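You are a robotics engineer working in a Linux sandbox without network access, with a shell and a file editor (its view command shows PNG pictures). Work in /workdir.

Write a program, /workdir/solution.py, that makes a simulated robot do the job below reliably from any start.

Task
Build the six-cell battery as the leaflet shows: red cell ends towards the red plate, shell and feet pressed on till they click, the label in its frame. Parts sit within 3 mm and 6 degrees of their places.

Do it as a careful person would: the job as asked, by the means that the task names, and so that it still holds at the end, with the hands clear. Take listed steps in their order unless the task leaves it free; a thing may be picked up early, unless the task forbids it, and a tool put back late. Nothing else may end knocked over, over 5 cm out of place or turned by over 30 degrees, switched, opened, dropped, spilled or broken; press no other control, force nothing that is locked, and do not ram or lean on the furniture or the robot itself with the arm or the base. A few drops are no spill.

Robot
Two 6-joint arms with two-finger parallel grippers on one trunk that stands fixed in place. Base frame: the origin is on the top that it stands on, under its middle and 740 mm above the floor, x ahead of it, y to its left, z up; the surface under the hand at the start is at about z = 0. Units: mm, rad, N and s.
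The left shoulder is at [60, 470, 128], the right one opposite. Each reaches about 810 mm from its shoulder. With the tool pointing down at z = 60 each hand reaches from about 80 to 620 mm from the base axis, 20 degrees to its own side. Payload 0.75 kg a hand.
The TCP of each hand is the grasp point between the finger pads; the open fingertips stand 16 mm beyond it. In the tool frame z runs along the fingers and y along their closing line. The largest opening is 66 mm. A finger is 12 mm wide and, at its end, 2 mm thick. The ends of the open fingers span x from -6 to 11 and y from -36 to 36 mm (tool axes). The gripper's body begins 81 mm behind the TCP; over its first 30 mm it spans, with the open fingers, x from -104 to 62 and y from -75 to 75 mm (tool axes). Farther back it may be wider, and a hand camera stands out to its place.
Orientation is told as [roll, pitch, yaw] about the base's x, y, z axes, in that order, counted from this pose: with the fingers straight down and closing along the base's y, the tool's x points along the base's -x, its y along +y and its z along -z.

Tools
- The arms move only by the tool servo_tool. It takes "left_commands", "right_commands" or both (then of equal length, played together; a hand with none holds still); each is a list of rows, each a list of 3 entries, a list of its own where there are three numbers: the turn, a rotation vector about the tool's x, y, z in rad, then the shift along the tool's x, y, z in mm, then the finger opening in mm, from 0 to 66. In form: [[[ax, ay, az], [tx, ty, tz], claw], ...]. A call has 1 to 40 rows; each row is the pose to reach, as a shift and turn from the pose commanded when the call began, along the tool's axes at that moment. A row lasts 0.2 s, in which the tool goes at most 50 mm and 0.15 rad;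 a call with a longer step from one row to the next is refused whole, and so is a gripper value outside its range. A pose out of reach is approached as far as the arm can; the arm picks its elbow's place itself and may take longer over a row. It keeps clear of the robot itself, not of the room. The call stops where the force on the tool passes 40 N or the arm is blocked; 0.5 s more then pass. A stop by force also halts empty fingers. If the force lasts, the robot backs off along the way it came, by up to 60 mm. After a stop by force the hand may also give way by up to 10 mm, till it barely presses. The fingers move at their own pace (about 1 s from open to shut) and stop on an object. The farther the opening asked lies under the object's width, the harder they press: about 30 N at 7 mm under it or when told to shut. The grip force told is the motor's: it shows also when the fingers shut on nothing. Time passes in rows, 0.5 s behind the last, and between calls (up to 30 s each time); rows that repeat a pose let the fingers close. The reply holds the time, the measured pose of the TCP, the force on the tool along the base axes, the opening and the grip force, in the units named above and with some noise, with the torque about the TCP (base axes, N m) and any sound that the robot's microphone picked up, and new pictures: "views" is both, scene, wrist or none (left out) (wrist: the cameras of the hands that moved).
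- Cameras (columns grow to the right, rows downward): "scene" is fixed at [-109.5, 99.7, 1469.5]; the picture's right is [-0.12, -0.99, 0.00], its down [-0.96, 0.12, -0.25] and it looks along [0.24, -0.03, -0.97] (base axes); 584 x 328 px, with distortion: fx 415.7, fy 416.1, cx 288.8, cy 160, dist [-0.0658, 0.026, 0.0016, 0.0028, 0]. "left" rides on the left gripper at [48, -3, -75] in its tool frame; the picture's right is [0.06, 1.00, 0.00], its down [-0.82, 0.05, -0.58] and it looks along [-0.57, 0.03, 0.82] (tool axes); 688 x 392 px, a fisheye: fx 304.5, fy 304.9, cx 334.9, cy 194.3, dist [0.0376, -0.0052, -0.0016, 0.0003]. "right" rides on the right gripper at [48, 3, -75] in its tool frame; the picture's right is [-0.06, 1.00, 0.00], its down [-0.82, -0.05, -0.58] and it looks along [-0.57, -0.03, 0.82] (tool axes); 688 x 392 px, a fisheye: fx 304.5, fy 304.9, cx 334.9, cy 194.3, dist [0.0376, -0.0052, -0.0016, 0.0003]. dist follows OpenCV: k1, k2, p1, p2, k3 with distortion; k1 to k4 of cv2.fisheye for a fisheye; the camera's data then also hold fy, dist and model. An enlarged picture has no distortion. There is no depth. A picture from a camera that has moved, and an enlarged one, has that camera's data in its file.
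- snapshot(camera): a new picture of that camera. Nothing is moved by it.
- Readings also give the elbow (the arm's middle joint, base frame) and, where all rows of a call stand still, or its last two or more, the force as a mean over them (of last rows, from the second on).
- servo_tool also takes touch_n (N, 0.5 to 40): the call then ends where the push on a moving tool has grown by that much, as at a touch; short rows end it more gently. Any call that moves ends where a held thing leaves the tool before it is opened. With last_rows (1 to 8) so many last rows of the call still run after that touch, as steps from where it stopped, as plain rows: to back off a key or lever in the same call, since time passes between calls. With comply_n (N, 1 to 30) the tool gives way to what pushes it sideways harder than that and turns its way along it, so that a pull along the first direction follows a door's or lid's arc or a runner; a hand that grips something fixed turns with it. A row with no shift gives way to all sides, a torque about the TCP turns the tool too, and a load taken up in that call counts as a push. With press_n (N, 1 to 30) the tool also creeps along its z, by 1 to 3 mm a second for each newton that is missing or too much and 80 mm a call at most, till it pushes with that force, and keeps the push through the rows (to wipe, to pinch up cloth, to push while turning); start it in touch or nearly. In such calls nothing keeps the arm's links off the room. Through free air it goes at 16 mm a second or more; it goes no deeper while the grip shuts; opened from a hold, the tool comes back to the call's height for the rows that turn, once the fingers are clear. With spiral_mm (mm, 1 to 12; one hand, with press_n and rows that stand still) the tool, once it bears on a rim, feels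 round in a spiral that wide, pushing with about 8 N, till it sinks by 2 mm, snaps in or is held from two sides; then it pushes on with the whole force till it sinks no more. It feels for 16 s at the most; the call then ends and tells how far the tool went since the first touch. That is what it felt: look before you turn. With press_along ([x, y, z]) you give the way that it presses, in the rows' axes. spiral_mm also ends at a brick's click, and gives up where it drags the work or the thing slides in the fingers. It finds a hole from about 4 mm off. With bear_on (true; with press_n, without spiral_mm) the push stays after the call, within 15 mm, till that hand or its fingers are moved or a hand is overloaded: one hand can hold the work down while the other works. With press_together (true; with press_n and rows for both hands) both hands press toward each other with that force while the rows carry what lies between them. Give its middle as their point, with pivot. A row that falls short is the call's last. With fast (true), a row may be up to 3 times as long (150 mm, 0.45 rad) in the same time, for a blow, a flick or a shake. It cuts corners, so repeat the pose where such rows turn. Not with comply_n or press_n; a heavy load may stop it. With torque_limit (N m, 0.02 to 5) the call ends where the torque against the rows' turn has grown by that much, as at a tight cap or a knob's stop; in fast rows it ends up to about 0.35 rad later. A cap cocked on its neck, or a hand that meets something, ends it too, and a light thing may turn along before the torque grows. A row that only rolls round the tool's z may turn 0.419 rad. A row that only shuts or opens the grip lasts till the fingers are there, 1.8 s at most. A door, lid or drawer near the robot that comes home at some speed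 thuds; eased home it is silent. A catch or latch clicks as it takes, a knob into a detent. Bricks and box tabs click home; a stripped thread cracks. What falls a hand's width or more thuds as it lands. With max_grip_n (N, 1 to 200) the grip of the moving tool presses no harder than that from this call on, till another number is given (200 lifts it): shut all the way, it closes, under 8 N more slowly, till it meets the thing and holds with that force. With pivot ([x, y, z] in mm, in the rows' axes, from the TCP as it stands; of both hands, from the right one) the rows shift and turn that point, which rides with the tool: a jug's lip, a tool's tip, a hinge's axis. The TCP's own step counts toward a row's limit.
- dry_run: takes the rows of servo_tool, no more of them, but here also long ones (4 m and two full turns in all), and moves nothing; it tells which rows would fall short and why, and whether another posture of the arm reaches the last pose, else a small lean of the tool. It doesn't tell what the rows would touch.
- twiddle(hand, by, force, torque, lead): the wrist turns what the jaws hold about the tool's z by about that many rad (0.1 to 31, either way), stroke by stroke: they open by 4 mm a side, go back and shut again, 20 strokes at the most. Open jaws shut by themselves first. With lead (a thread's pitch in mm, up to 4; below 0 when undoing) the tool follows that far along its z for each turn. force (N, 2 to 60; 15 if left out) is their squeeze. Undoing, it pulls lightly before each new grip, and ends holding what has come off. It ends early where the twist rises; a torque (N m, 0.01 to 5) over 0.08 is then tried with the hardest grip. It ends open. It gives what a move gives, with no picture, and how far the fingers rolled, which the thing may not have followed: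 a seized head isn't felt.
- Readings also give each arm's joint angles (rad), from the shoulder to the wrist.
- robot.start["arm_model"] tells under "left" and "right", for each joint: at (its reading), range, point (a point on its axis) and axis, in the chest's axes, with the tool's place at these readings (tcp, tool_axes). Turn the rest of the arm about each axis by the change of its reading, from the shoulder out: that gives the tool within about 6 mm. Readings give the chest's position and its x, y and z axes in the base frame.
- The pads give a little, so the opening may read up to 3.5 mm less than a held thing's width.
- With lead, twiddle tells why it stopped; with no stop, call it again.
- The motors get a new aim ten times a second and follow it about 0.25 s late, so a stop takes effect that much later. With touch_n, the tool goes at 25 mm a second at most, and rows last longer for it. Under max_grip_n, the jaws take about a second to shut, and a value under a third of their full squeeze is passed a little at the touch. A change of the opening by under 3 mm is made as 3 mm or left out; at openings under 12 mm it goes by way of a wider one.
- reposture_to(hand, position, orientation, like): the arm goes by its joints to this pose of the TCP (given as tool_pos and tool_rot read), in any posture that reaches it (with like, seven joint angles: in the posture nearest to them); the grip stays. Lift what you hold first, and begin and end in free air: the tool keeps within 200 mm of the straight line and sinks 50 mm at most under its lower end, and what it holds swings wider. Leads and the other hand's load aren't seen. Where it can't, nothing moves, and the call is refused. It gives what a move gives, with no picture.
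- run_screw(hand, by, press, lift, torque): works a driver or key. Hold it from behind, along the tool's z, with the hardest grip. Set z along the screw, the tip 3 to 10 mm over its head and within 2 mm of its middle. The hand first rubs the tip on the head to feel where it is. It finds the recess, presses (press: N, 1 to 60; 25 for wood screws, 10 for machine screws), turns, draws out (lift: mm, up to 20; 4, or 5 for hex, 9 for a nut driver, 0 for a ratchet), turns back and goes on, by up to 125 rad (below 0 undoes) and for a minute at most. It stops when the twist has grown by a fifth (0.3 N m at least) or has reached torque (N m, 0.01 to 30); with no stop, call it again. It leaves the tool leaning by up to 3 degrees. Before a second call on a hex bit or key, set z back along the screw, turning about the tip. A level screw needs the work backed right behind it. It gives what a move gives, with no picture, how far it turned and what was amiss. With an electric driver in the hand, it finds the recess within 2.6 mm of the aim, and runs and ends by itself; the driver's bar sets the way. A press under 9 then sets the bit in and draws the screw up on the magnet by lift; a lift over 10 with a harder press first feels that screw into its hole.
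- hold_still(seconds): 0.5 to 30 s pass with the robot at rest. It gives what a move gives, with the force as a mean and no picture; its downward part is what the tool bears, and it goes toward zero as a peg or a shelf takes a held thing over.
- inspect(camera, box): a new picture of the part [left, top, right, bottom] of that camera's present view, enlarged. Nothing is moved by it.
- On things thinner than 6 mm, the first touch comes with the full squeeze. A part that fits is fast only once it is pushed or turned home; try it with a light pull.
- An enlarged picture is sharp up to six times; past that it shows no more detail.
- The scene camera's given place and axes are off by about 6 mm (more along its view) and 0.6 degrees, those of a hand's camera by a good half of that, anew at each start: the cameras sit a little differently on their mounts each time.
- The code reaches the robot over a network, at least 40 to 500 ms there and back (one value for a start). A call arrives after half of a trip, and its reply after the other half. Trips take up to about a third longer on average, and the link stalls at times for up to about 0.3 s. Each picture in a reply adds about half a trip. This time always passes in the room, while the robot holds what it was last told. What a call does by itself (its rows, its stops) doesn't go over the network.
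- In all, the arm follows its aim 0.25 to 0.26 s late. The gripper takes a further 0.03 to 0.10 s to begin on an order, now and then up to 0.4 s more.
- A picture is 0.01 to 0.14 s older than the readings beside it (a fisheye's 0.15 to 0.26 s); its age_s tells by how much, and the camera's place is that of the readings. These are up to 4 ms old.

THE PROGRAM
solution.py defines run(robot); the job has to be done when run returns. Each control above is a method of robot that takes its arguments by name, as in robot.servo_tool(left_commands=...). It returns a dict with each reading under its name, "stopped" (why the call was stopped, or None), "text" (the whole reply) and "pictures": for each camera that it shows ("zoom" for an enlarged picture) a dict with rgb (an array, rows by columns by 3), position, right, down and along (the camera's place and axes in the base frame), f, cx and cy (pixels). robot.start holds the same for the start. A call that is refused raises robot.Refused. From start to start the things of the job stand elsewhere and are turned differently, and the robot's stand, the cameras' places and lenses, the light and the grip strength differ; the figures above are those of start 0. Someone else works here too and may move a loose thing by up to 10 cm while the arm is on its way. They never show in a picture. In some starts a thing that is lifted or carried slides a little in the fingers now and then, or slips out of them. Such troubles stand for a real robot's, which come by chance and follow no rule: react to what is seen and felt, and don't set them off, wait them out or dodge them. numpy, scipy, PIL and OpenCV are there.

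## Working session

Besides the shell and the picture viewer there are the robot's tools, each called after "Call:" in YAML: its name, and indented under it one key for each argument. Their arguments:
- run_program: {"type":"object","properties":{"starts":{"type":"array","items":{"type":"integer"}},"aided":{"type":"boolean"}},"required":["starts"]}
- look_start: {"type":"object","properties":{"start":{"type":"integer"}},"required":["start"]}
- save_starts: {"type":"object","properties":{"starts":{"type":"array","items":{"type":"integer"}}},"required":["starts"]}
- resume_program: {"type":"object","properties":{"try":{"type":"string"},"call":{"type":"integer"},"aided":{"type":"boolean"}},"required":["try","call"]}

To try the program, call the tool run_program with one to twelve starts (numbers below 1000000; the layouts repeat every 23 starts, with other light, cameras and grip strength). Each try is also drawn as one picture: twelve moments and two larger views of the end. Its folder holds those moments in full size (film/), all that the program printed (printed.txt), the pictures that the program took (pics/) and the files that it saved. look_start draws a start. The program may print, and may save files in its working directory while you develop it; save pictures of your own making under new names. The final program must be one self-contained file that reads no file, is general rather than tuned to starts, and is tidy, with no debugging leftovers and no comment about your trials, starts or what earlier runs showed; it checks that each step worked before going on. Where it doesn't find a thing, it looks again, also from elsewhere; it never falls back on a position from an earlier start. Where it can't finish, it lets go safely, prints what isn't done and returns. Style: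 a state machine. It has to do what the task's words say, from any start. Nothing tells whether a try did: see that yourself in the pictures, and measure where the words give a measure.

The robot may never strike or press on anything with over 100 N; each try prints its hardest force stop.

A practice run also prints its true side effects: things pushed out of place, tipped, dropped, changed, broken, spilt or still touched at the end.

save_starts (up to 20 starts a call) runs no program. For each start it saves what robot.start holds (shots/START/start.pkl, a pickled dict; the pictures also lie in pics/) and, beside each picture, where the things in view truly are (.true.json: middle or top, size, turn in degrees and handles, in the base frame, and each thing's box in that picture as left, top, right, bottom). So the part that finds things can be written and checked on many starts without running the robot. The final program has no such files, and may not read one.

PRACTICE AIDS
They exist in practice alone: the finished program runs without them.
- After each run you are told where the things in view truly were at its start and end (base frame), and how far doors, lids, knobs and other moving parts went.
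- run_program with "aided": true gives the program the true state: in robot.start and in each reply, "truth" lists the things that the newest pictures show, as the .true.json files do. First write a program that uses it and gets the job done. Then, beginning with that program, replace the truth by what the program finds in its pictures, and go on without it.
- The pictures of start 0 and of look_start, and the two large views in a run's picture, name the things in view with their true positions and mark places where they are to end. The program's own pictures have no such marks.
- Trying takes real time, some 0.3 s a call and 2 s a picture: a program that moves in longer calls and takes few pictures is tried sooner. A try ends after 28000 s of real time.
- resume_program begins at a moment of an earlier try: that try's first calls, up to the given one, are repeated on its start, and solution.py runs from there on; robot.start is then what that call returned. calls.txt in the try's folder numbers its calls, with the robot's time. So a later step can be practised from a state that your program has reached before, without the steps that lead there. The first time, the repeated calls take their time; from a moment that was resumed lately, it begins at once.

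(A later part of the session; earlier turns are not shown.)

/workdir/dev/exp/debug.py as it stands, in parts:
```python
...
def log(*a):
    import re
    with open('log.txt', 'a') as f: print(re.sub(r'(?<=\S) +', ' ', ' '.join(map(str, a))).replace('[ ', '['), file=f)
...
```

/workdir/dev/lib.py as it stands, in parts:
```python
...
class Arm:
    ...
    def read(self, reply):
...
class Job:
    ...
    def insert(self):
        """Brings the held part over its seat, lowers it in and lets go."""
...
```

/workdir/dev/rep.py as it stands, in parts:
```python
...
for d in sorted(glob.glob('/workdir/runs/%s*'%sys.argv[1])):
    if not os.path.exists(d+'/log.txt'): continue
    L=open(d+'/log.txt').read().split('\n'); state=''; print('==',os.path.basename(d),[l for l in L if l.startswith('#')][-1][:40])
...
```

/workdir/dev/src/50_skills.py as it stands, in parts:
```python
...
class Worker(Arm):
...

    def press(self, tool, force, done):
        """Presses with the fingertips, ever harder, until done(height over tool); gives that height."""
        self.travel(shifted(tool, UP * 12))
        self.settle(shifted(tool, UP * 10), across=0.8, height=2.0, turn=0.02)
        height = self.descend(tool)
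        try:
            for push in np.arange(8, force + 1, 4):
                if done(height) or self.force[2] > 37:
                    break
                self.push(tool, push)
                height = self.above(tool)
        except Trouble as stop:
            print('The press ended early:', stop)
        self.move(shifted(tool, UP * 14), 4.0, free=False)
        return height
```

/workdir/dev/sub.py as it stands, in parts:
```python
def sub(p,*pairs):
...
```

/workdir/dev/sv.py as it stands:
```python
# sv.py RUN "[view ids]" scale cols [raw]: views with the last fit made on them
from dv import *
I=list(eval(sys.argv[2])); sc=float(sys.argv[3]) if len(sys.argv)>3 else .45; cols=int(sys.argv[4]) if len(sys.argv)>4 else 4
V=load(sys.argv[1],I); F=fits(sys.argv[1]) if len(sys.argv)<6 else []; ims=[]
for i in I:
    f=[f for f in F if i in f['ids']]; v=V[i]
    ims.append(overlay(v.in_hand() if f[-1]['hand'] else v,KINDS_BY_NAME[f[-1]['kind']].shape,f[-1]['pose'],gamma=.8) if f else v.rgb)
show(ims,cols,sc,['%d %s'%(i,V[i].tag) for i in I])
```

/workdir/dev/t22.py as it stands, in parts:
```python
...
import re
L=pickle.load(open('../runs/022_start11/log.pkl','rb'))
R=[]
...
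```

```bash
cd /workdir/dev; python3 sv.py 027_start21 "[137,138]" 0.9 2 raw; cp ../pics/m.png ../pics/a.png; python3 sv.py 027_start6 "[146,147]" 0.9 2 raw; cat t50.py; python3 t50.py 027_start21 | tail -12; python3 t50.py 027_start6 | tail -8;  python3 t50.py 027_start17 | tail -8
```

```text
from dv import *
# label position over time, from the truth attached to views
for d in records(rundir(sys.argv[1])+'/views.pkl'):
    L=[t for t in d['truth'] if 'label' in t['name'] and 'feeder' not in t['name']]
    s=(tuple(L[0]['centre']),L[0].get('tilt'),L[0].get('turn')) if L else None
    if s and s!=globals().get('last'): print(d['id'],d['tag'],d['t'],s); last=s
2 find_jig 7.7 ((391.0, -90.0, 75.0), 0, None)
129 take_label 1694.9 ((355.0, -87.0, 130.0), 36, None)
130 bring_label 1719.2 ((276.0, -138.0, 97.0), 47, None)
131 bring_label 1722.2 ((275.0, -89.0, 79.0), 46, None)
132 bring_label 1724.3 ((275.0, -89.0, 68.0), 46, None)
133 lay_label 1733.5 ((275.0, -97.0, 50.0), 23, None)
134 lay_label 1740.4 ((275.0, -95.0, 49.0), 21, None)
135 lay_label 1752.0 ((277.0, -99.0, 42.0), 1, None)
136 lay_label 1771.6 ((275.0, -96.0, 50.0), 22, None)
137 lay_label 1786.2 ((276.0, -97.0, 42.0), 2, None)
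138 smooth_label 1793.1 ((277.0, -122.0, 59.0), 37, None)
140 take_label 1633.1 ((338.0, -126.0, 130.0), 35, None)
141 bring_label 1656.5 ((276.0, -137.0, 99.0), 47, None)
142 bring_label 1659.2 ((276.0, -88.0, 77.0), 46, None)
143 bring_label 1660.7 ((275.0, -89.0, 67.0), 47, None)
144 lay_label 1677.3 ((275.0, -97.0, 50.0), 21, None)
145 lay_label 1681.1 ((276.0, -95.0, 49.0), 21, None)
146 lay_label 1694.6 ((276.0, -97.0, 43.0), 5, None)
147 smooth_label 1700.9 ((275.0, -120.0, 60.0), 38, None)
140 bring_label 1912.1 ((273.0, 14.0, 77.0), 46, None)
141 bring_label 1914.0 ((275.0, 13.0, 71.0), 46, None)
142 lay_label 1926.2 ((275.0, 4.0, 50.0), 22, None)
143 lay_label 1933.5 ((275.0, 6.0, 50.0), 22, None)
144 lay_label 1943.9 ((275.0, 3.0, 42.0), 0, None)
145 lay_label 1961.0 ((276.0, 5.0, 50.0), 22, None)
146 lay_label 1967.5 ((275.0, 3.0, 41.0), 0, None)
147 smooth_label 1974.7 ((275.0, 0.0, 32.0), 0, None)
```

View /workdir/pics/a.png

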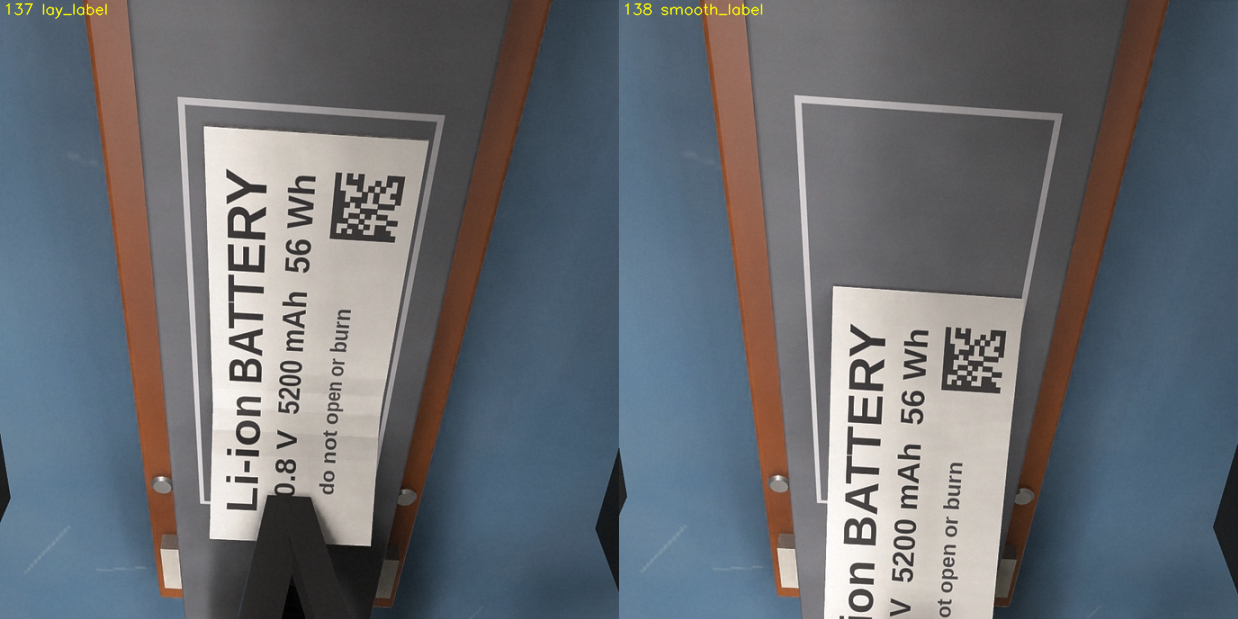

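```bash
cd /workdir/dev; grep -n "fit check" ../runs/02[3-7]*/log.txt | grep -v cell | awk -F: '{print $1, $3}' | sed 's/..\/runs\///; s/\/log.txt//' | cut -c1-110 | awk 'BEGIN{p=""} {if($1!=p){n=0;p=$1}; n++; if(n<=1) print}'; python3 sv.py 027_start1 "[45,46]" 0.8 2; cat src/15_pictures.py
```

```text
023_start0     fit check v[47, 48] 0.87 (0.61 0.52) moved [0.6 0.4 -0.7 1.8 -0.2 0.2] each ['0.79', '0.96'] vs
023_start11     fit check v[47, 48] 0.80 (0.55 0.50) moved [0.3 0.4 0.1 2. 0.6 0.1] each ['0.74', '0.86'] vs t
023_start6     fit check v[47, 48] 0.89 (0.57 0.63) moved [0.6 0.7 -0.9 1.6 -0.2 -0.1] each ['0.83', '0.95'] v
023_start9     fit check v[47, 48] 0.87 (0.60 0.53) moved [0.5 0.6 -0.3 1.5 0.3 -0. ] each ['0.81', '0.93'] vs
024_start0     fit check v[47, 48] 0.84 (0.59 0.51) moved [0.8 0.5 -0.7 1.5 -0.2 -0.1] each ['0.73', '0.95'] v
024_start10     fit check v[48, 49] 0.88 (0.60 0.56) moved [-0.4 0.7 -0.2 1.6 0.6 0.2] each ['0.81', '0.95'] v
024_start6     fit check v[47, 48] 0.84 (0.57 0.55) moved [0.1 0.3 1.7 1.9 1.7 0.1] each ['0.83', '0.85'] vs t
024_start9     fit check v[47, 48] 0.85 (0.58 0.55) moved [-0.4 0.8 0.2 1.3 0.7 0. ] each ['0.79', '0.91'] vs 
027_start1     fit check v[45, 46] 0.65 (0.51 0.29) moved [-0.4 -0.3 0.7 0.3 1.7 -0.1] each ['0.68', '0.62'] v
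027_start17     fit check v[48, 49] 0.84 (0.57 0.55) moved [-0.4 0.4 0.2 1.2 1.3 -0.2] each ['0.78', '0.91'] v
027_start21     fit check v[47, 48] 0.76 (0.51 0.51) moved [-0.9 0.2 0.3 1.8 0.1 0.1] each ['0.58', '0.95'] vs
027_start6     fit check v[47, 48] 0.87 (0.57 0.61) moved [0.2 0.3 0.1 1.6 1.1 0.2] each ['0.87', '0.88'] vs t
# --------------------------------------------------------------------------- pictures

FAINT = 0.015
TIP = np.array([3.0, 0.0, 16.2])
FINGER = np.vstack([grid((-2, 8), (0, 1.5), (16.2,)), grid((-30,), (7.5, 27), (-57,)), grid((29,), (5, 28), (-52,)),
                    grid((-20, 18), (5, 24), (-33,)), grid((-20, 22), (8, 40), (-80,))])
FINGER_FACES = ConvexHull(FINGER).equations


# A pixel's tones: the logarithms of red over green and of blue over green, the brightness, the brightness over
# that of the surroundings, and how much less blue than these it is.
Tones = namedtuple('Tones', 'r b light ratio warmth')


def neutral(t, within=0.15):
    return ramp(within - np.hypot(t.r, t.b), 0.08)


COLOURS = {
    'teal': lambda t: ramp(-t.r - 1.6 * np.maximum(t.b + 0.03, 0) - 0.08, 0.12) * ramp(t.b + 0.15, 0.08),
    'green': lambda t: ramp(-t.r - 0.06, 0.1) * ramp(-t.b - 0.05, 0.1),
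    'red': lambda t: ramp(t.r - 0.4, 0.15) * ramp(t.b + 0.4 * t.r + 0.02, 0.1),
    'yellow': lambda t: ramp(-t.b - 1.5 * np.abs(t.r - 0.02) - 0.13, 0.15),
    'blue': lambda t: ramp(-t.r - 0.08, 0.06) * ramp(t.b + 0.35 * t.r + 0.01, 0.04),
    'dark': lambda t: neutral(t, 0.24) * np.maximum(ramp(75 - t.light, 30), ramp(0.72 - t.ratio, 0.2)),
    'grey': lambda t: neutral(t, 0.155) * ramp(t.light - 55, 25) * ramp(190 - t.light, 25),
    'white': lambda t: neutral(t, 0.155) * ramp(t.light - 130, 30),
    'cream': lambda t: (ramp(t.warmth - 0.012, 0.02) * ramp(-t.b - 0.03, 0.03) * ramp(t.b + 0.25, 0.05)
                        * ramp(0.11 - np.abs(t.r - 0.03), 0.04) * ramp(t.light - 45, 25)),
}


def lookup(image, pixels):
    pixels = np.asarray(pixels, np.float32)
    table = pixels.reshape(len(pixels), -1, 2)
    values = cv2.remap(image, table, None, cv2.INTER_LINEAR, borderMode=cv2.BORDER_REPLICATE)
    return values.reshape(pixels.shape[:-1] + image.shape[2:])


def blocked(faces, eye, points):
    """Whether the sight lines from eye to the points pass through a convex body."""
    height, slope = faces[:, :3] @ eye + faces[:, 3], (points - eye) @ faces[:, :3].T
    crossing = -height / np.where(np.abs(slope) < 1e-9, 1e-9, slope)
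    enters = np.where(slope < 0, crossing, 0).max(-1)
    return enters < np.where(slope >= 0, crossing, 1).min(-1).clip(max=1)


class View:
    """A hand camera's picture, with its lens and the camera's pose."""

    def __init__(self, picture):
        self.rgb = np.ascontiguousarray(picture['rgb'])
        self.focal = np.array([picture['f'], picture.get('fy', picture['f'])], float)
        self.centre = np.array([picture['cx'], picture['cy']], float)
        self.fisheye = np.array(picture['dist'], float) if picture.get('model') == 'fisheye' else None
        axes = orthonormal(np.array([picture['right'], picture['down'], picture['along']], float).T)
        self.read = pose(picture['position'], axes)
        self.pose, self.height = self.read, max(self.read[2, 3], 100.0)
        self.tool, self.width, self.cast, self.maps = None, 66.0, np.zeros(2), {}

    def _bend(self, angle):
        k, square = self.fisheye, angle * angle
        return 1 + square * (k[0] + square * (k[1] + square * (k[2] + square * k[3])))

    def project(self, points, camera=None):
        camera = self.pose if camera is None else camera
        local = (np.asarray(points, float) - camera[:3, 3]) @ camera[:3, :3]
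        if self.fisheye is None:
            scale = 1 / np.maximum(local[..., 2], 1e-3)
        else:
            radius = np.hypot(local[..., 0], local[..., 1]) + 1e-12
            angle = np.minimum(np.arctan2(radius, local[..., 2]), 1.7)
            scale = angle * self._bend(angle) / radius
        return local[..., :2] * scale[..., None] * self.focal + self.centre

    def rays(self, pixels):
        flat = (np.asarray(pixels, float) - self.centre) / self.focal
        if self.fisheye is None:
            depth = np.ones(flat.shape[:-1])
        else:
            radius = np.linalg.norm(flat, axis=-1) + 1e-12
            angle = radius
            for _ in range(6):
                angle = radius / self._bend(angle)
            depth = radius / np.tan(angle)
        return unit(np.concatenate([flat, depth[..., None]], -1)) @ self.pose[:3, :3].T

    def on_plane(self, pixels, height):
        """Where the rays through these pixels meet the level plane at that height."""
        rays = self.rays(pixels)
        reach = (height - self.pose[2, 3]) / np.minimum(rays[..., 2], -1e-3)
        return self.pose[:3, 3] + rays * reach[..., None]

    def pixel_size(self, point):
        return np.linalg.norm(point - self.pose[:3, 3]) / self.focal[0]

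    def sees(self, points):
        """Which points are in the picture and not behind a finger."""
        pixels = self.project(points)
        inside = ((pixels > 3) & (pixels < np.array(self.rgb.shape[1::-1]) - 4)).all(-1)
        inside &= unit(points - self.pose[:3, 3]) @ self.pose[:3, 2] > 0.5
        if self.tool is not None:
            to_tool = inverse(self.tool)
            for side in (1, -1):
                mirror = np.array([1, side, 1])
                shift = np.array([0, self.width / 2, 0])
                inside &= ~blocked(FINGER_FACES, apply(to_tool, self.pose[:3, 3]) * mirror - shift,
                                   apply(to_tool, points) * mirror - shift)
        return inside

    def in_hand(self):
        """The same picture, placed in the tool's frame."""
        other = copy.copy(self)
        other.pose, other.tool = inverse(self.tool) @ self.pose, np.eye(4)
        return other

    def smooth(self):
        if 'smooth' not in self.maps:
            self.maps['smooth'] = cv2.GaussianBlur(self.rgb.astype(np.float32), (0, 0), 0.6 if self.fisheye is not None else 1.1)
        return self.maps['smooth']

    def colour(self, name):
        """How well each pixel matches a colour, from 0 to 1."""
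        if name not in self.maps:
            self.maps[name] = COLOURS[name](self.tones()).astype(np.float32)
        return self.maps[name]

    def surroundings(self, image):
        """The median of a map of 0 to 255 over some 40 mm round each pixel."""
        scale = min(self.height / self.focal[0] / 2, 1.0)
        small = cv2.resize(image, None, fx=scale, fy=scale, interpolation=cv2.INTER_AREA)
        return cv2.resize(cv2.medianBlur(np.clip(small + 0.5, 0, 255).astype(np.uint8), 21).astype(np.float32), image.shape[::-1])

    def tones(self):
        if 'tones' not in self.maps:
            logs, light = np.log(self.smooth() + 8), self.smooth().mean(2)
            red, blue = logs[..., 0] - logs[..., 1] - self.cast[0], logs[..., 2] - logs[..., 1] - self.cast[1]
            self.maps['tones'] = Tones(red, blue, light, (light + 10) / (self.surroundings(light) + 10),
                                       (self.surroundings(128 + 400 * blue) - 128) / 400 - blue)
        return self.maps['tones']

    def edges(self):
        """Thin edges, as their strength times the cosine and the sine of twice their direction."""
        if 'edges' not in self.maps:
            image = self.smooth()
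            level = 8 * (cv2.blur(image, (5, 5)).mean(2, keepdims=True) + 30)
            dx, dy = cv2.Sobel(image, cv2.CV_32F, 1, 0) / level, cv2.Sobel(image, cv2.CV_32F, 0, 1) / level
            double = np.dstack([(dx * dx - dy * dy).mean(2), (2 * dx * dy).mean(2)])
            power, angle = np.linalg.norm(double, axis=2), np.arctan2(double[..., 1], double[..., 0]) / 2
            rows, columns = np.indices(power.shape, np.float32)
            crest = np.ones(power.shape, bool)
            for way in (1, -1):
                crest &= power >= cv2.remap(power, columns + way * np.cos(angle), rows + way * np.sin(angle), cv2.INTER_LINEAR)
            self.maps['edges'] = double * (crest / (power + FAINT ** 2))[..., None]
        return self.maps['edges']

    def sample(self, name, pixels, level):
        """A colour's or the edges' map at these pixels, blurred over about 2 ** level pixels."""
        if (name, 0) not in self.maps:
            self.maps[name, 0] = cv2.GaussianBlur(self.edges() if name == 'edges' else self.colour(name), (0, 0), 0.8)
        for k in range(1, level + 1):
            if (name, k) not in self.maps:
                self.maps[name, k] = cv2.pyrDown(self.maps[name, k - 1]) * (1.7 if name == 'edges' else 1)
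        return lookup(self.maps[name, level], pixels / 2 ** level)
```

View /workdir/pics/m.png

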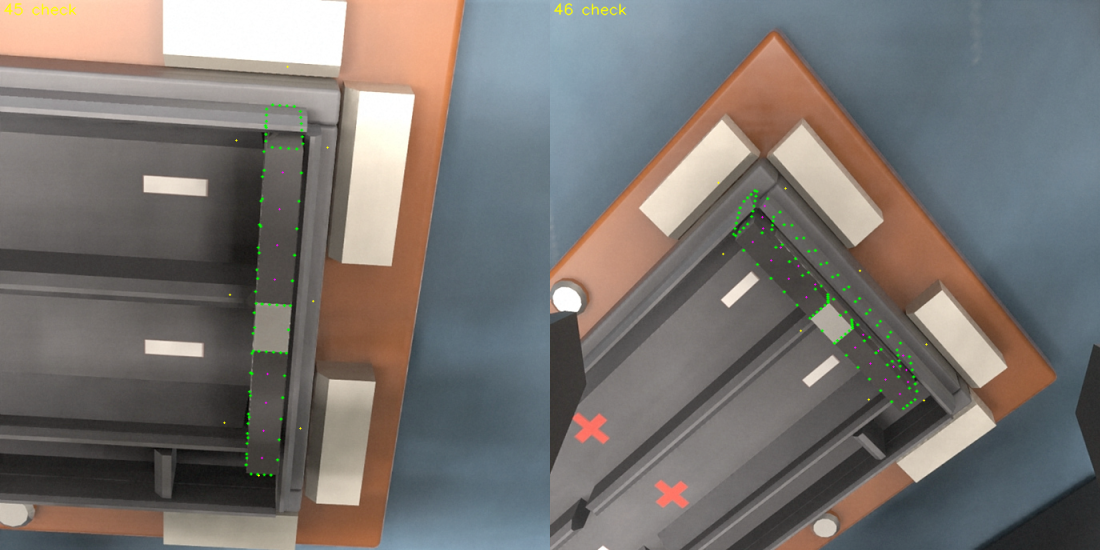

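```bash
cd /workdir; sed -n 168,196p runs/027_start17/log.txt | cut -c1-150; echo ...; sed -n 338,400p runs/027_start17/log.txt | cut -c1-170
```

```text
    fit measure_load v[83] 1.18 (0.69 1.00) moved [-1.3 -0.2 1.4 -0. -1.1 -0.3]
    fit measure_load v[83] 1.19 (0.69 1.00) moved [-1.3 -0.2 1.5 -0. -0.9 -0.3]
    settle r [0.2 0. -1.2 -0.3 0.1 -0.3] #410
    descend [-0.4 -0.6 -1.6] F [-0.5 0.6 -1.1] #412
    descend [-0.1 2.9 3.4] F [-4.1 -3.1 12.7] #419
    fit measure_load v[84] 1.17 (0.68 0.99) moved [0.2 0. -0.1 -0. 0.5 0. ]
    fit measure_load v[84] 1.17 (0.68 0.99) moved [0.2 0. -0.1 -0. 0.5 0. ]
    settle r [0.4 0.3 -0.5 -0.1 0. 0. ] #423
    descend [-0.4 0.2 -0.9] F [0.2 -2.3 -0.8] #425
    descend [0.4 1.6 2.9] F [-4.3 -7. 7.2] #432
  !! Trouble('the cell does not go between its plates') <- insert tuck_in
#433 t907 cpu48 recover cell [70. 7.]
#434 t910 cpu48 relay cell [70. 7.]
    fit measure_load v[85] 1.21 (0.72 1.00) moved [1.1 0.1 -1.4 -0. 0.6 0.1]
    fit measure_load v[85] 1.22 (0.72 1.00) moved [1.1 0.1 -1.5 0. 0.3 0.1]
    settle r [-0.5 0.8 -1.5 -0.2 0.2 0.2] #437
    descend [0.1 0.8 0.8] F [-1.1 -4. 5.8] #444
    grip r 31.0 -> 30.9
#446 t936 cpu50 fetch cell [70. 7.]
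    plan right 0.6 at [125.1 -29. 9. ] hold [0. 0.6 -2.9] lean 0.20 roll 0.00 
    fit locate v[86] 1.13 (0.63 1.00) moved [-0.6 1.4 -0.5 0. -0.3 0.3] vs truth [-5.3 0.3 -0.5] tilt 13
    plan right 0.6 at [123.7 -29.7 8.5] hold [0. 0.6 -2.9] lean 0.20 roll 0.00 
    fit fetch v[86, 87] 1.05 (0.56 1.00) moved [-0.1 0.2 0.8 -0. -0.2 -0.3] each ['1.07', '1.05'] vs truth [-5.5 0.2 0.4] tilt 13
    grip r 27.0 -> 26.9
    settle r [0.4 -0.7 -0.6 -0.1 -0. -0.2] #454
    settle r [0.1 -0. 0.3 -0. 0. 0.1] #456
    grip r 0 -> 17.0
#458 t962 cpu52 insert cell [70. 7.]
    fit measure_load v[88] 1.08 (0.60 0.98) moved [-0. -0. -0.1 -0. 0. -0.1]
...
      #724 servo_tool: heard: snap
    descend [1.1 1.1 0.6] F [-1.9 -4. 2.1] #724
#725 t1523 cpu76 fetch foot [-90. 0.5]
    plan right 3.3 at [245.8 -218.8 6.8] hold [0. 0. -0.8] lean 0.30 roll 0.00 
    fit locate v[121] 1.23 (0.74 1.00) moved [-0.4 -1.2 3.7 -0.1 -2.2 0. ] vs truth [-6.8 1.4 0.4] tilt 0
    plan right 3.3 at [246.2 -217.6 10.4] hold [0. 0. -0.8] lean 0.30 roll 0.00 
    fit fetch v[121, 122] 1.14 (0.65 1.00) moved [-0.2 0.7 1.4 0.2 0. 0. ] each ['1.12', '1.17'] vs truth [-6.7 0.7 1.8] tilt 0
    grip r 25.0 -> 24.8
    settle r [0.8 -0.5 -1. -0.2 0. -0.1] #733
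    settle r [0.7 -0.1 0.1 -0.1 -0.2 -0.2] #736
    grip r 0 -> 12.3
#738 t1548 cpu77 insert foot [-90. 0.5]
    fit measure_load v[123] 0.78 (0.31 0.95) moved [0.2 0.2 -0.9 -0. 1.1 0. ]
    fit measure_load v[123] 0.82 (0.35 0.95) moved [1.2 0.1 -1.9 -0. 0.2 0. ]
    settle r [0.1 -0.3 0.6 -0.1 0.1 -0.1] #746
    descend [0.8 1.7 1. ] F [-3.5 -8. 10.7] #752
    grip r 20.6 -> 20.5
#754 t1577 cpu78 check foot [-90. 0.5]
    fit check v[124, 125] 1.15 (0.68 0.95) moved [1.2 -0.1 2.1 -0. 0.7 0. ] each ['1.16', '1.16'] vs truth [-6.1 0.5 0.1] tilt 0
#759 t1584 cpu78 press foot [-90. 0.5]
    grip r 0 -> 0.0
    settle r [0.7 0.3 1.6 -0. 0.1 0.1] #762
    descend [-0.3 0.9 3. ] F [-5.5 -14.8 6.4] #768
    push 8 [-1.1 -0.6 2. ] F [-1.7 -3.7 9.9] #769
    push 12 [-1.1 -0.3 1.8] F [1.7 8.9 19.6] #770
    push 16 [-1.2 -0.4 1.7] F [3.1 8.9 23.1] #771
    push 20 [-1.4 -0.5 1.6] F [1.4 3.3 24.3] #772
    push 24 [-1.4 -0.5 1.6] F [4.1 12.5 30.7] #773
    push 28 [-1.5 -0.5 1.5] F [3.9 8.7 32. ] #774
    push 32 [-1.8 -0.7 1.4] F [2.6 8.6 36. ] #775
      #776 servo_tool: stops so far: 1, the hardest at 41 N | stopped in row 2 (right hand): the force on the tool passed its limit at 41 N (the readings are from after t
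    settle r [-0.7 -0.3 0.7 -0.1 -0. 0.2] #781
    descend [-0.2 0.5 2.8] F [-4.3 -13.9 7.8] #787
    push 8 [-1.1 -1.3 1.9] F [-2.2 -4.5 8.8] #788
    push 12 [-1.3 -1.4 1.8] F [-0.5 -2.7 14. ] #789
    push 16 [-1.4 -1.3 1.6] F [2.6 6.9 20.3] #790
    push 20 [-1.6 -1.3 1.5] F [0.1 1.9 23.4] #791
    push 24 [-1.7 -1. 1.2] F [2.8 9.4 29.8] #792
    push 28 [-1.9 -1.2 1.1] F [3.4 10.1 34. ] #793
    push 32 [-2.1 -1.2 1. ] F [2. 6.5 34.7] #794
      #795 servo_tool: stops so far: 2, the hardest at 44 N | stopped in row 2 (right hand): the force on the tool passed its limit at 44 N (the readings are from after t
  !! Trouble('the foot does not click') <- press
#797 t1645 cpu79 recover foot [-90. 0.5]
    grip r 8.0 -> 8.0
#799 t1649 cpu79 fetch foot [-90. 0.5]
    plan left 0.1 at [269.9 91.5 37.1] hold [0. 0. -2.] lean 0.00 roll 0.00 
    fit locate v[126] 1.05 (0.66 0.79) moved [0.1 -0.5 -0.2 -0. -0.9 -0. ] vs truth [-5.1 0.2 -0.2] tilt 0
    plan left 0.4 at [269.9 90.2 36.8] hold [0. 0. -2.] lean 0.00 roll 0.00 
    fit fetch v[126, 127] 1.09 (0.67 0.85) moved [0.1 0. 0.1 -0.1 0.1 -0. ] each ['1.05', '1.13'] vs truth [-5.2 0.2 -0.1] tilt 0
    grip l 25.0 -> 24.6
    settle l [-0.9 -0.4 0.2 -0.1 0. -0.2] #808
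    settle l [-0.7 -0. 0. -0. -0. -0.1] #812
    grip l 0 -> 14.6
#814 t1678 cpu80 insert foot [-90. 0.5]
    fit measure_load v[128] 1.15 (0.65 1.00) moved [-0.1 0.1 0.3 0. 0. -0. ]
    fit measure_load v[128] 1.14 (0.64 1.00) moved [-0.2 0.1 0.4 0. 0.1 -0. ]
    settle l [-0.2 -0.4 0.2 -0.1 0.2 -0.1] #822
    descend [1.1 -1. 1.6] F [0.3 0.6 12.6] #829
    grip l 20.6 -> 20.5
#831 t1706 cpu80 check foot [-90. 0.5]
    fit check v[129, 130] 1.05 (0.66 0.80) moved [1.2 0.5 2.6 -0.4 0.8 0. ] each ['1.20', '0.93'] vs truth [-5.7 0.7 0.6] tilt 0
#836 t1712 cpu81 press foot [-90. 0.5]
    grip l 0 -> 0.0
```

```bash
cd /workdir; sed -n 400,412p runs/027_start17/log.txt | cut -c1-170; python3 - <<'E'
import re,glob
for f in sorted(glob.glob('/workdir/runs/02[4-7]*/log.txt')):
    L=open(f).read().split('\n'); st=''
    out=[]
    for i,l in enumerate(L):
        if l.startswith('#'): st=l
        if ' foot ' in st and ('fit check' in l): out.append(f.split('/')[-2]+' '+st.split('foot')[1]+' check '+l.split('moved')[1].split('each')[0])
        if ' foot ' in st and 'insert' in st and 'descend' in l: print('      ins',l.strip())
        if ' foot ' in st and 'fit check' in l: print(out[-1])
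        if ' foot ' in st and 'snap' in l: print('      snap:',L[i+1].strip())
E
cd dev; python3 sv.py 027_start17 "[123,124,125,129]" 0.42 4
```

```text
    grip l 0 -> 0.0
    settle l [0.2 0.2 -0.2 -0.2 -0. 0.3] #839
    descend [0.6 -1. 2.2] F [-2.3 4.9 13.3] #845
    push 8 [0.2 -0.3 2.2] F [1.1 -3.4 12.8] #846
    push 12 [-0.3 0.1 2. ] F [1.3 -1.9 14.2] #847
    push 16 [-0.4 0.3 1.9] F [0.7 -2.4 17.7] #848
      #849 servo_tool: heard: snap
    push 20 [-0.7 0.4 0.7] F [3.4 -7.4 21.2] #849
#850 t1737 cpu81 fetch foot [90. 0.5]
    plan right 0.0 at [76.5 -253. 7. ] hold [0. 0. -2.] lean 0.00 roll 0.00 
    fit locate v[131] 1.23 (0.73 0.99) moved [0.7 -0. -1.6 0.2 0.6 -0. ] vs truth [-7.6 1.2 1.4] tilt 0
    plan right 0.0 at [76.4 -252.8 5.4] hold [0. 0. -2.] lean 0.00 roll 0.00 
    fit fetch v[131, 132] 1.13 (0.64 0.99) moved [-0.2 -0.1 0.8 0.4 0.2 -0. ] each ['1.15', '1.12'] vs truth [-7.4 1. 2.3] tilt 0
      ins descend [0.8 1.5 1. ] F [-3.4 -5.5 7.4] #796
024_start0  [-90. 0.5] check  [0.6 0.7 2.8 -0.3 0.5 0. ] 
      snap: descend [1.5 1.1 0.9] F [1.5 1.2 9.9] #814
      snap: descend [0.5 0.6 1.5] F [-5.3 -5.2 16.5] #856
      ins descend [0.5 0.6 1.5] F [-5.3 -5.2 16.5] #856
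024_start0  [90. 0.5] check  [1. 0.2 1.6 -0.2 0.6 0. ] 
      ins descend [0.6 1.5 0.8] F [-1.2 -1.3 10.9] #711
024_start9  [-90. 0.5] check  [0.6 0.3 2.1 -0.7 -0.3 0. ] 
      snap: descend [0.9 1. 0.6] F [-2.9 -4.8 7.3] #727
      ins descend [0.9 1.4 1.8] F [-4.7 -5.6 15.4] #751
024_start9  [90. 0.5] check  [0.5 -0.1 3.3 -0.2 0.9 0. ] 
      snap: descend [0.6 1.1 1.6] F [-1.8 -3.3 7.4] #769
      ins descend [0.8 1.7 1. ] F [-3.5 -8. 10.7] #752
027_start17  [-90. 0.5] check  [1.2 -0.1 2.1 -0. 0.7 0. ] 
      ins descend [1.1 -1. 1.6] F [0.3 0.6 12.6] #829
027_start17  [-90. 0.5] check  [1.2 0.5 2.6 -0.4 0.8 0. ] 
      snap: push 20 [-0.7 0.4 0.7] F [3.4 -7.4 21.2] #849
      ins descend [0.3 1.3 1.9] F [-0.4 -1.5 13.8] #880
027_start17  [90. 0.5] check  [0.8 0.4 2.3 0.1 0.8 0. ] 
      snap: descend [-1. 1. 1.] F [-1.7 -3.8 10.2] #899
      ins descend [0.3 0.3 0.6] F [-0.7 0.1 3.6] #744
027_start21  [-90. 0.5] check  [-0.2 -0. 2. -0.4 0.6 0. ] 
      snap: push 20 [-0.2 0.5 0. ] F [4. 10.8 27.4] #765
      ins descend [0.7 1.2 1.8] F [-1.3 -2.1 14.4] #794
027_start21  [90. 0.5] check  [0.7 0. 2.9 -0.1 0. 0. ] 
      snap: push 12 [-0.5 -0.7 0.6] F [4. 3.7 14.8] #814
      ins descend [0.4 0.9 1.2] F [-3. -6.5 8. ] #769
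027_start6  [-90. 0.5] check  [0.9 0.2 2. -0.5 0.8 0.1] 
      snap: push 20 [-0.7 -1.3 0. ] F [-0.1 1.1 19.8] #790
      ins descend [0.3 0.4 0.7] F [0.5 0.1 2. ] #815
027_start6  [90. 0.5] check  [0.4 0.3 2.1 -0.3 0.2 0. ] 
      snap: descend [0.2 0.1 1. ] F [-5.5 -6.4 13.4] #834
```

View /workdir/pics/m.png

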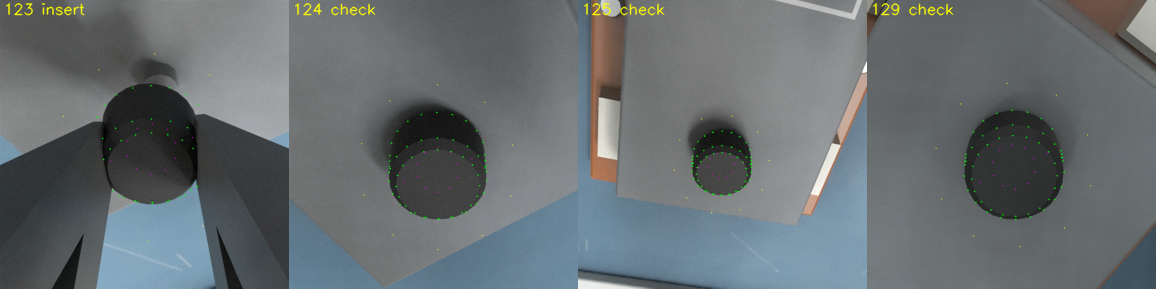

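```bash
cd /workdir; sed -n 150,168p runs/027_start17/log.txt | cut -c1-150; sed -n 197,215p runs/027_start17/log.txt | cut -c1-150; for r in 027_start21 027_start6; do echo $r; awk '/^#/{p=($4=="insert" && $5=="cell")} p&&/^#|descend/' runs/$r/log.txt | cut -c1-100 | paste -sd' ' | sed 's/#[0-9]* t[0-9]* cpu[0-9]* insert/\n/g; s/descend//g; s/  */ /g'; done; cd dev; python3 sv.py 027_start17 "[82,83,84,88]" 0.42 4
```

```text
    settle r [-0.5 0.1 -0.1 0. 0.1 0. ] #372
    descend [0.1 1. 1.3] F [-4.1 -6.6 9.2] #380
    push 8 [-2.1 0.8 0.4] F [0.3 3.6 10.7] #381
#382 t807 cpu45 fetch cell [70. 7.]
    plan right 2.1 at [179.2 -93. 7.5] hold [0. 0.5 -2.4] lean 0.25 roll 0.00 
    fit locate v[80] 1.17 (0.68 1.00) moved [2. -0. 1.7 0. 3.3 0.8] vs truth [-6.2 1.9 0.3] tilt 0
    plan right 2.1 at [179.8 -91.1 9.3] hold [0. 0.5 -2.4] lean 0.25 roll 0.00 
    fit fetch v[80, 81] 1.11 (0.62 1.00) moved [-0.2 -0.1 -0.6 0. -2.5 -0.8] each ['1.10', '1.14'] vs truth [-6.1 1.6 -0.3] tilt 0
    grip r 27.0 -> 27.0
    settle r [0.5 0.9 -0.3 0.2 -0.2 0. ] #390
    settle r [-0.1 0.4 0.7 0.1 0.1 0.1] #392
    grip r 0 -> 17.0
#394 t832 cpu47 insert cell [70. 7.]
    fit measure_load v[82] 1.16 (0.67 0.99) moved [-0.3 -0.1 0.5 -0. 1. 0.1]
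    fit measure_load v[82] 1.17 (0.67 0.99) moved [-0.3 -0.1 0.7 -0. 1.4 0.2]
    settle r [-0.5 -0.7 -1.4 -0.1 0.2 -0.1] #398
    descend [0.5 -0.8 -1.3] F [-0.1 -1.6 -0.5] #400
    descend [-0.1 2.4 3. ] F [-4.1 -6.2 9.7] #407
    fit measure_load v[83] 1.18 (0.69 1.00) moved [-1.3 -0.2 1.4 -0. -1.1 -0.3]
    fit measure_load v[88] 1.08 (0.60 0.98) moved [-0. -0. -0.1 -0. -0. -0.1]
    settle r [-0.1 0.8 0.6 0.3 -0.1 0.1] #463
    descend [-0.4 -0.1 -0.4] F [0. -0.6 -0.7] #466
    descend [0.4 1.8 0.9] F [-2.9 -2.1 11.4] #474
    grip r 23.0 -> 22.9
#476 t1000 cpu52 check cell [70. 7.]
    grip r 36 -> 35.8
    fit check v[89, 90] 0.98 (0.52 0.92) moved [-1.7 -0.4 0.1 -0. 0.9 -0.2] each ['0.96', '1.00'] vs truth [-7. 1.2 0.1] tilt 15
#481 t1009 cpu53 press cell [70. 7.]
    grip r 12 -> 11.7
    settle r [0.4 0.5 0.4 0.1 0. -0.1] #484
    descend [1. -0.1 0.7] F [0.3 0.5 0.3] #488
#489 t1027 cpu54 fetch cell [70. -15.]
    plan left 1.7 at [365.9 70.5 8.2] hold [0. 0. -2.4] lean 0.15 roll 0.00 
    fit locate v[91] 1.22 (0.72 1.00) moved [-0.2 1.9 0. -0. 1.3 -0.8] vs truth [-5.3 -0. -0.8] tilt 0
    plan left 1.7 at [367.7 70. 8.2] hold [0. 0. -2.4] lean 0.15 roll 0.00 
    fit fetch v[91, 92] 1.13 (0.63 1.00) moved [-0. -0.2 0.5 0. 0. -0.2] each ['1.20', '1.07'] vs truth [-5.5 0.1 -0.3] tilt 0
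    grip l 27.0 -> 27.0
    settle l [0.1 -0.3 1.1 -0.1 -0.1 0.1] #498
027_start21

 cell [70. 7.] [0.3 -0.6 -0.5] F [0.2 1.7 -0.1] #433 [-0.1 1. -0.5] F [-1.5 0.3 -0.8] #437 
 cell [70. -15.] [0.3 -0.8 -1.1] F [2. 1.5 0.2] #474 [-0.6 0.3 -1.1] F [1.7 1.1 0. ] #479 
 cell [0. 7.] [0.9 -0.7 -1.3] F [-0.3 0.2 0.2] #520 [0.3 0.3 -2.5] F [1.3 -6.3 1.4] #525 
 cell [0. -15.] [0.4 0.9 -0. ] F [0.3 -1.7 -0.1] #565 [-0.2 0.5 -0.9] F [-1.2 4.9 -1.1] #569 
 cell [-70. 7.] [0.8 1. -0.2] F [1.6 -2.6 1.6] #605 [0.3 -0.1 -5.4] F [2. -5.8 1. ] #612 
 cell [-70. -15.] [-0.2 -0.1 0. ] F [-0.4 1.4 -0.9] #649 [-0.1 -0.5 0.4] F [3. -5.1 0.4] #653
027_start6

 cell [70. 7.] [-0.7 -0.7 -0. ] F [0. 0.8 -0.1] #484 [-0.8 0.3 -1. ] F [-2. -2.3 -1.1] #488 
 cell [70. -15.] [-0.4 0.1 -0.3] F [2.1 1.7 0.8] #523 [-0. 0.2 0.6] F [0.5 1.3 0.4] #528 
 cell [0. 7.] [-0.3 0.8 0.6] F [-0.6 -1.3 -0.4] #565 [0.1 0.1 -1.1] F [-0.8 -1.7 -1. ] #569 
 cell [0. -15.] [0.3 0.5 -1.8] F [-1.8 5.6 -2. ] #607 [0.1 -1.1 -0.5] F [3.1 -7.5 3.3] #610 
 cell [-70. 7.] [1.1 -0.7 -1.2] F [3.2 -4.2 1.6] #646 [0.6 -1.2 -3.2] F [-1.4 1.7 -1.1] #650 
 cell [-70. -15.] [0.1 -0.6 -0.5] F [-0.1 -0.9 0.1] #686 [0.1 -0.3 -0.6] F [-1.4 2.5 -1.1] #690
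```

View /workdir/pics/m.png

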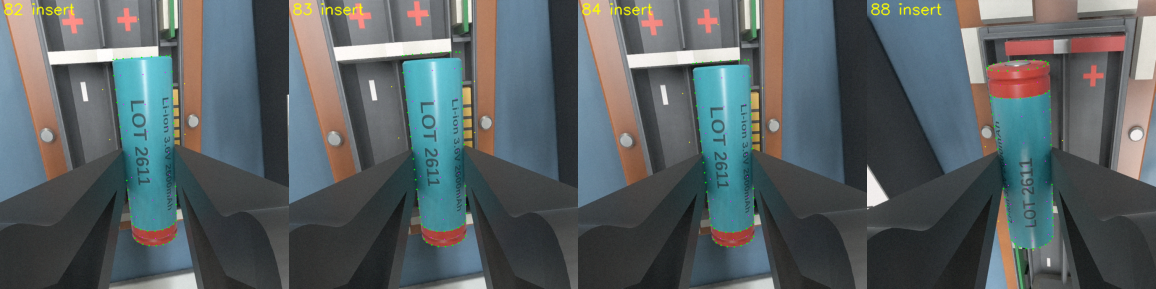

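```bash
cd /workdir/dev; cat sub.py; cat build.sh; cp -r src src_v027; cat > /tmp/e.py <<'E'
import sys; sys.path.insert(0,'/workdir/dev')
from sub import sub
sub('50_skills.py',
((('''    def press(self, tool, force, done):'''),('''        return height''')),'''XXX'''))
E
grep -n "def press" -A 16 src/50_skills.py | head -3; cat exp/e9.py
```

```text
def sub(p,*pairs):
    p='/workdir/dev/src/'+p; s=open(p).read()
    for a,b in pairs:
        if isinstance(a,tuple):
            assert s.count(a[0])==1,(p,a[0]); i=s.index(a[0]); j=s.index(a[1],i) if a[1] else len(s); s=s[:i]+b+s[j:]
        else:
            assert s.count(a)==1,(p,a,s.count(a)); s=s.replace(a,b)
    open(p,'w').write(s)
#!/bin/bash
# build.sh            -> final program
# build.sh d [files] [RUNDIR:CALL[:state]] [-e 'python']  -> with debug harness
cd /workdir
python3 - "$@" <<'PY'
import sys,glob,pickle,base64
parts=[open(f).read().strip('\n') for f in sorted(glob.glob('dev/src/*.py'))]
lib='\n\n\n'.join(parts)+'\n'
open('dev/lib.py','w').write(lib)
args=sys.argv[1:]
if args:
    lib+='\n\n'+open('dev/exp/debug.py').read()
    args=args[1:]
    while args:
        f=args.pop(0)
        if f=='-e': lib+='\n'+args.pop(0)+'\n'
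        elif ':' in f:
            run,call,*name=f.split(':'); g=open(glob.glob(f'runs/{run}*/ckpt.pkl')[0],'rb'); C=[]
            while True:
                try: C.append(pickle.load(g))
                except EOFError: break
            c=[c for c in C if c[0]==int(call) and (not name or c[1]==name[0])][0]; print('resume at',c[:3])
            lib+='\nRESUME = %r\n'%base64.b64encode(pickle.dumps(c)).decode()
        else: lib+='\n\n'+open(f).read()
open('solution.py','w').write(lib)
PY
python3 -m py_compile solution.py && wc -l solution.py
228:    def press(self, tool, force, done):
229-        """Presses with the fingertips, ever harder, until done(height over tool); gives that height."""
230-        self.travel(shifted(tool, UP * 12))
Part.failures = []; Job.effort = 0; Job.dropped = False
```

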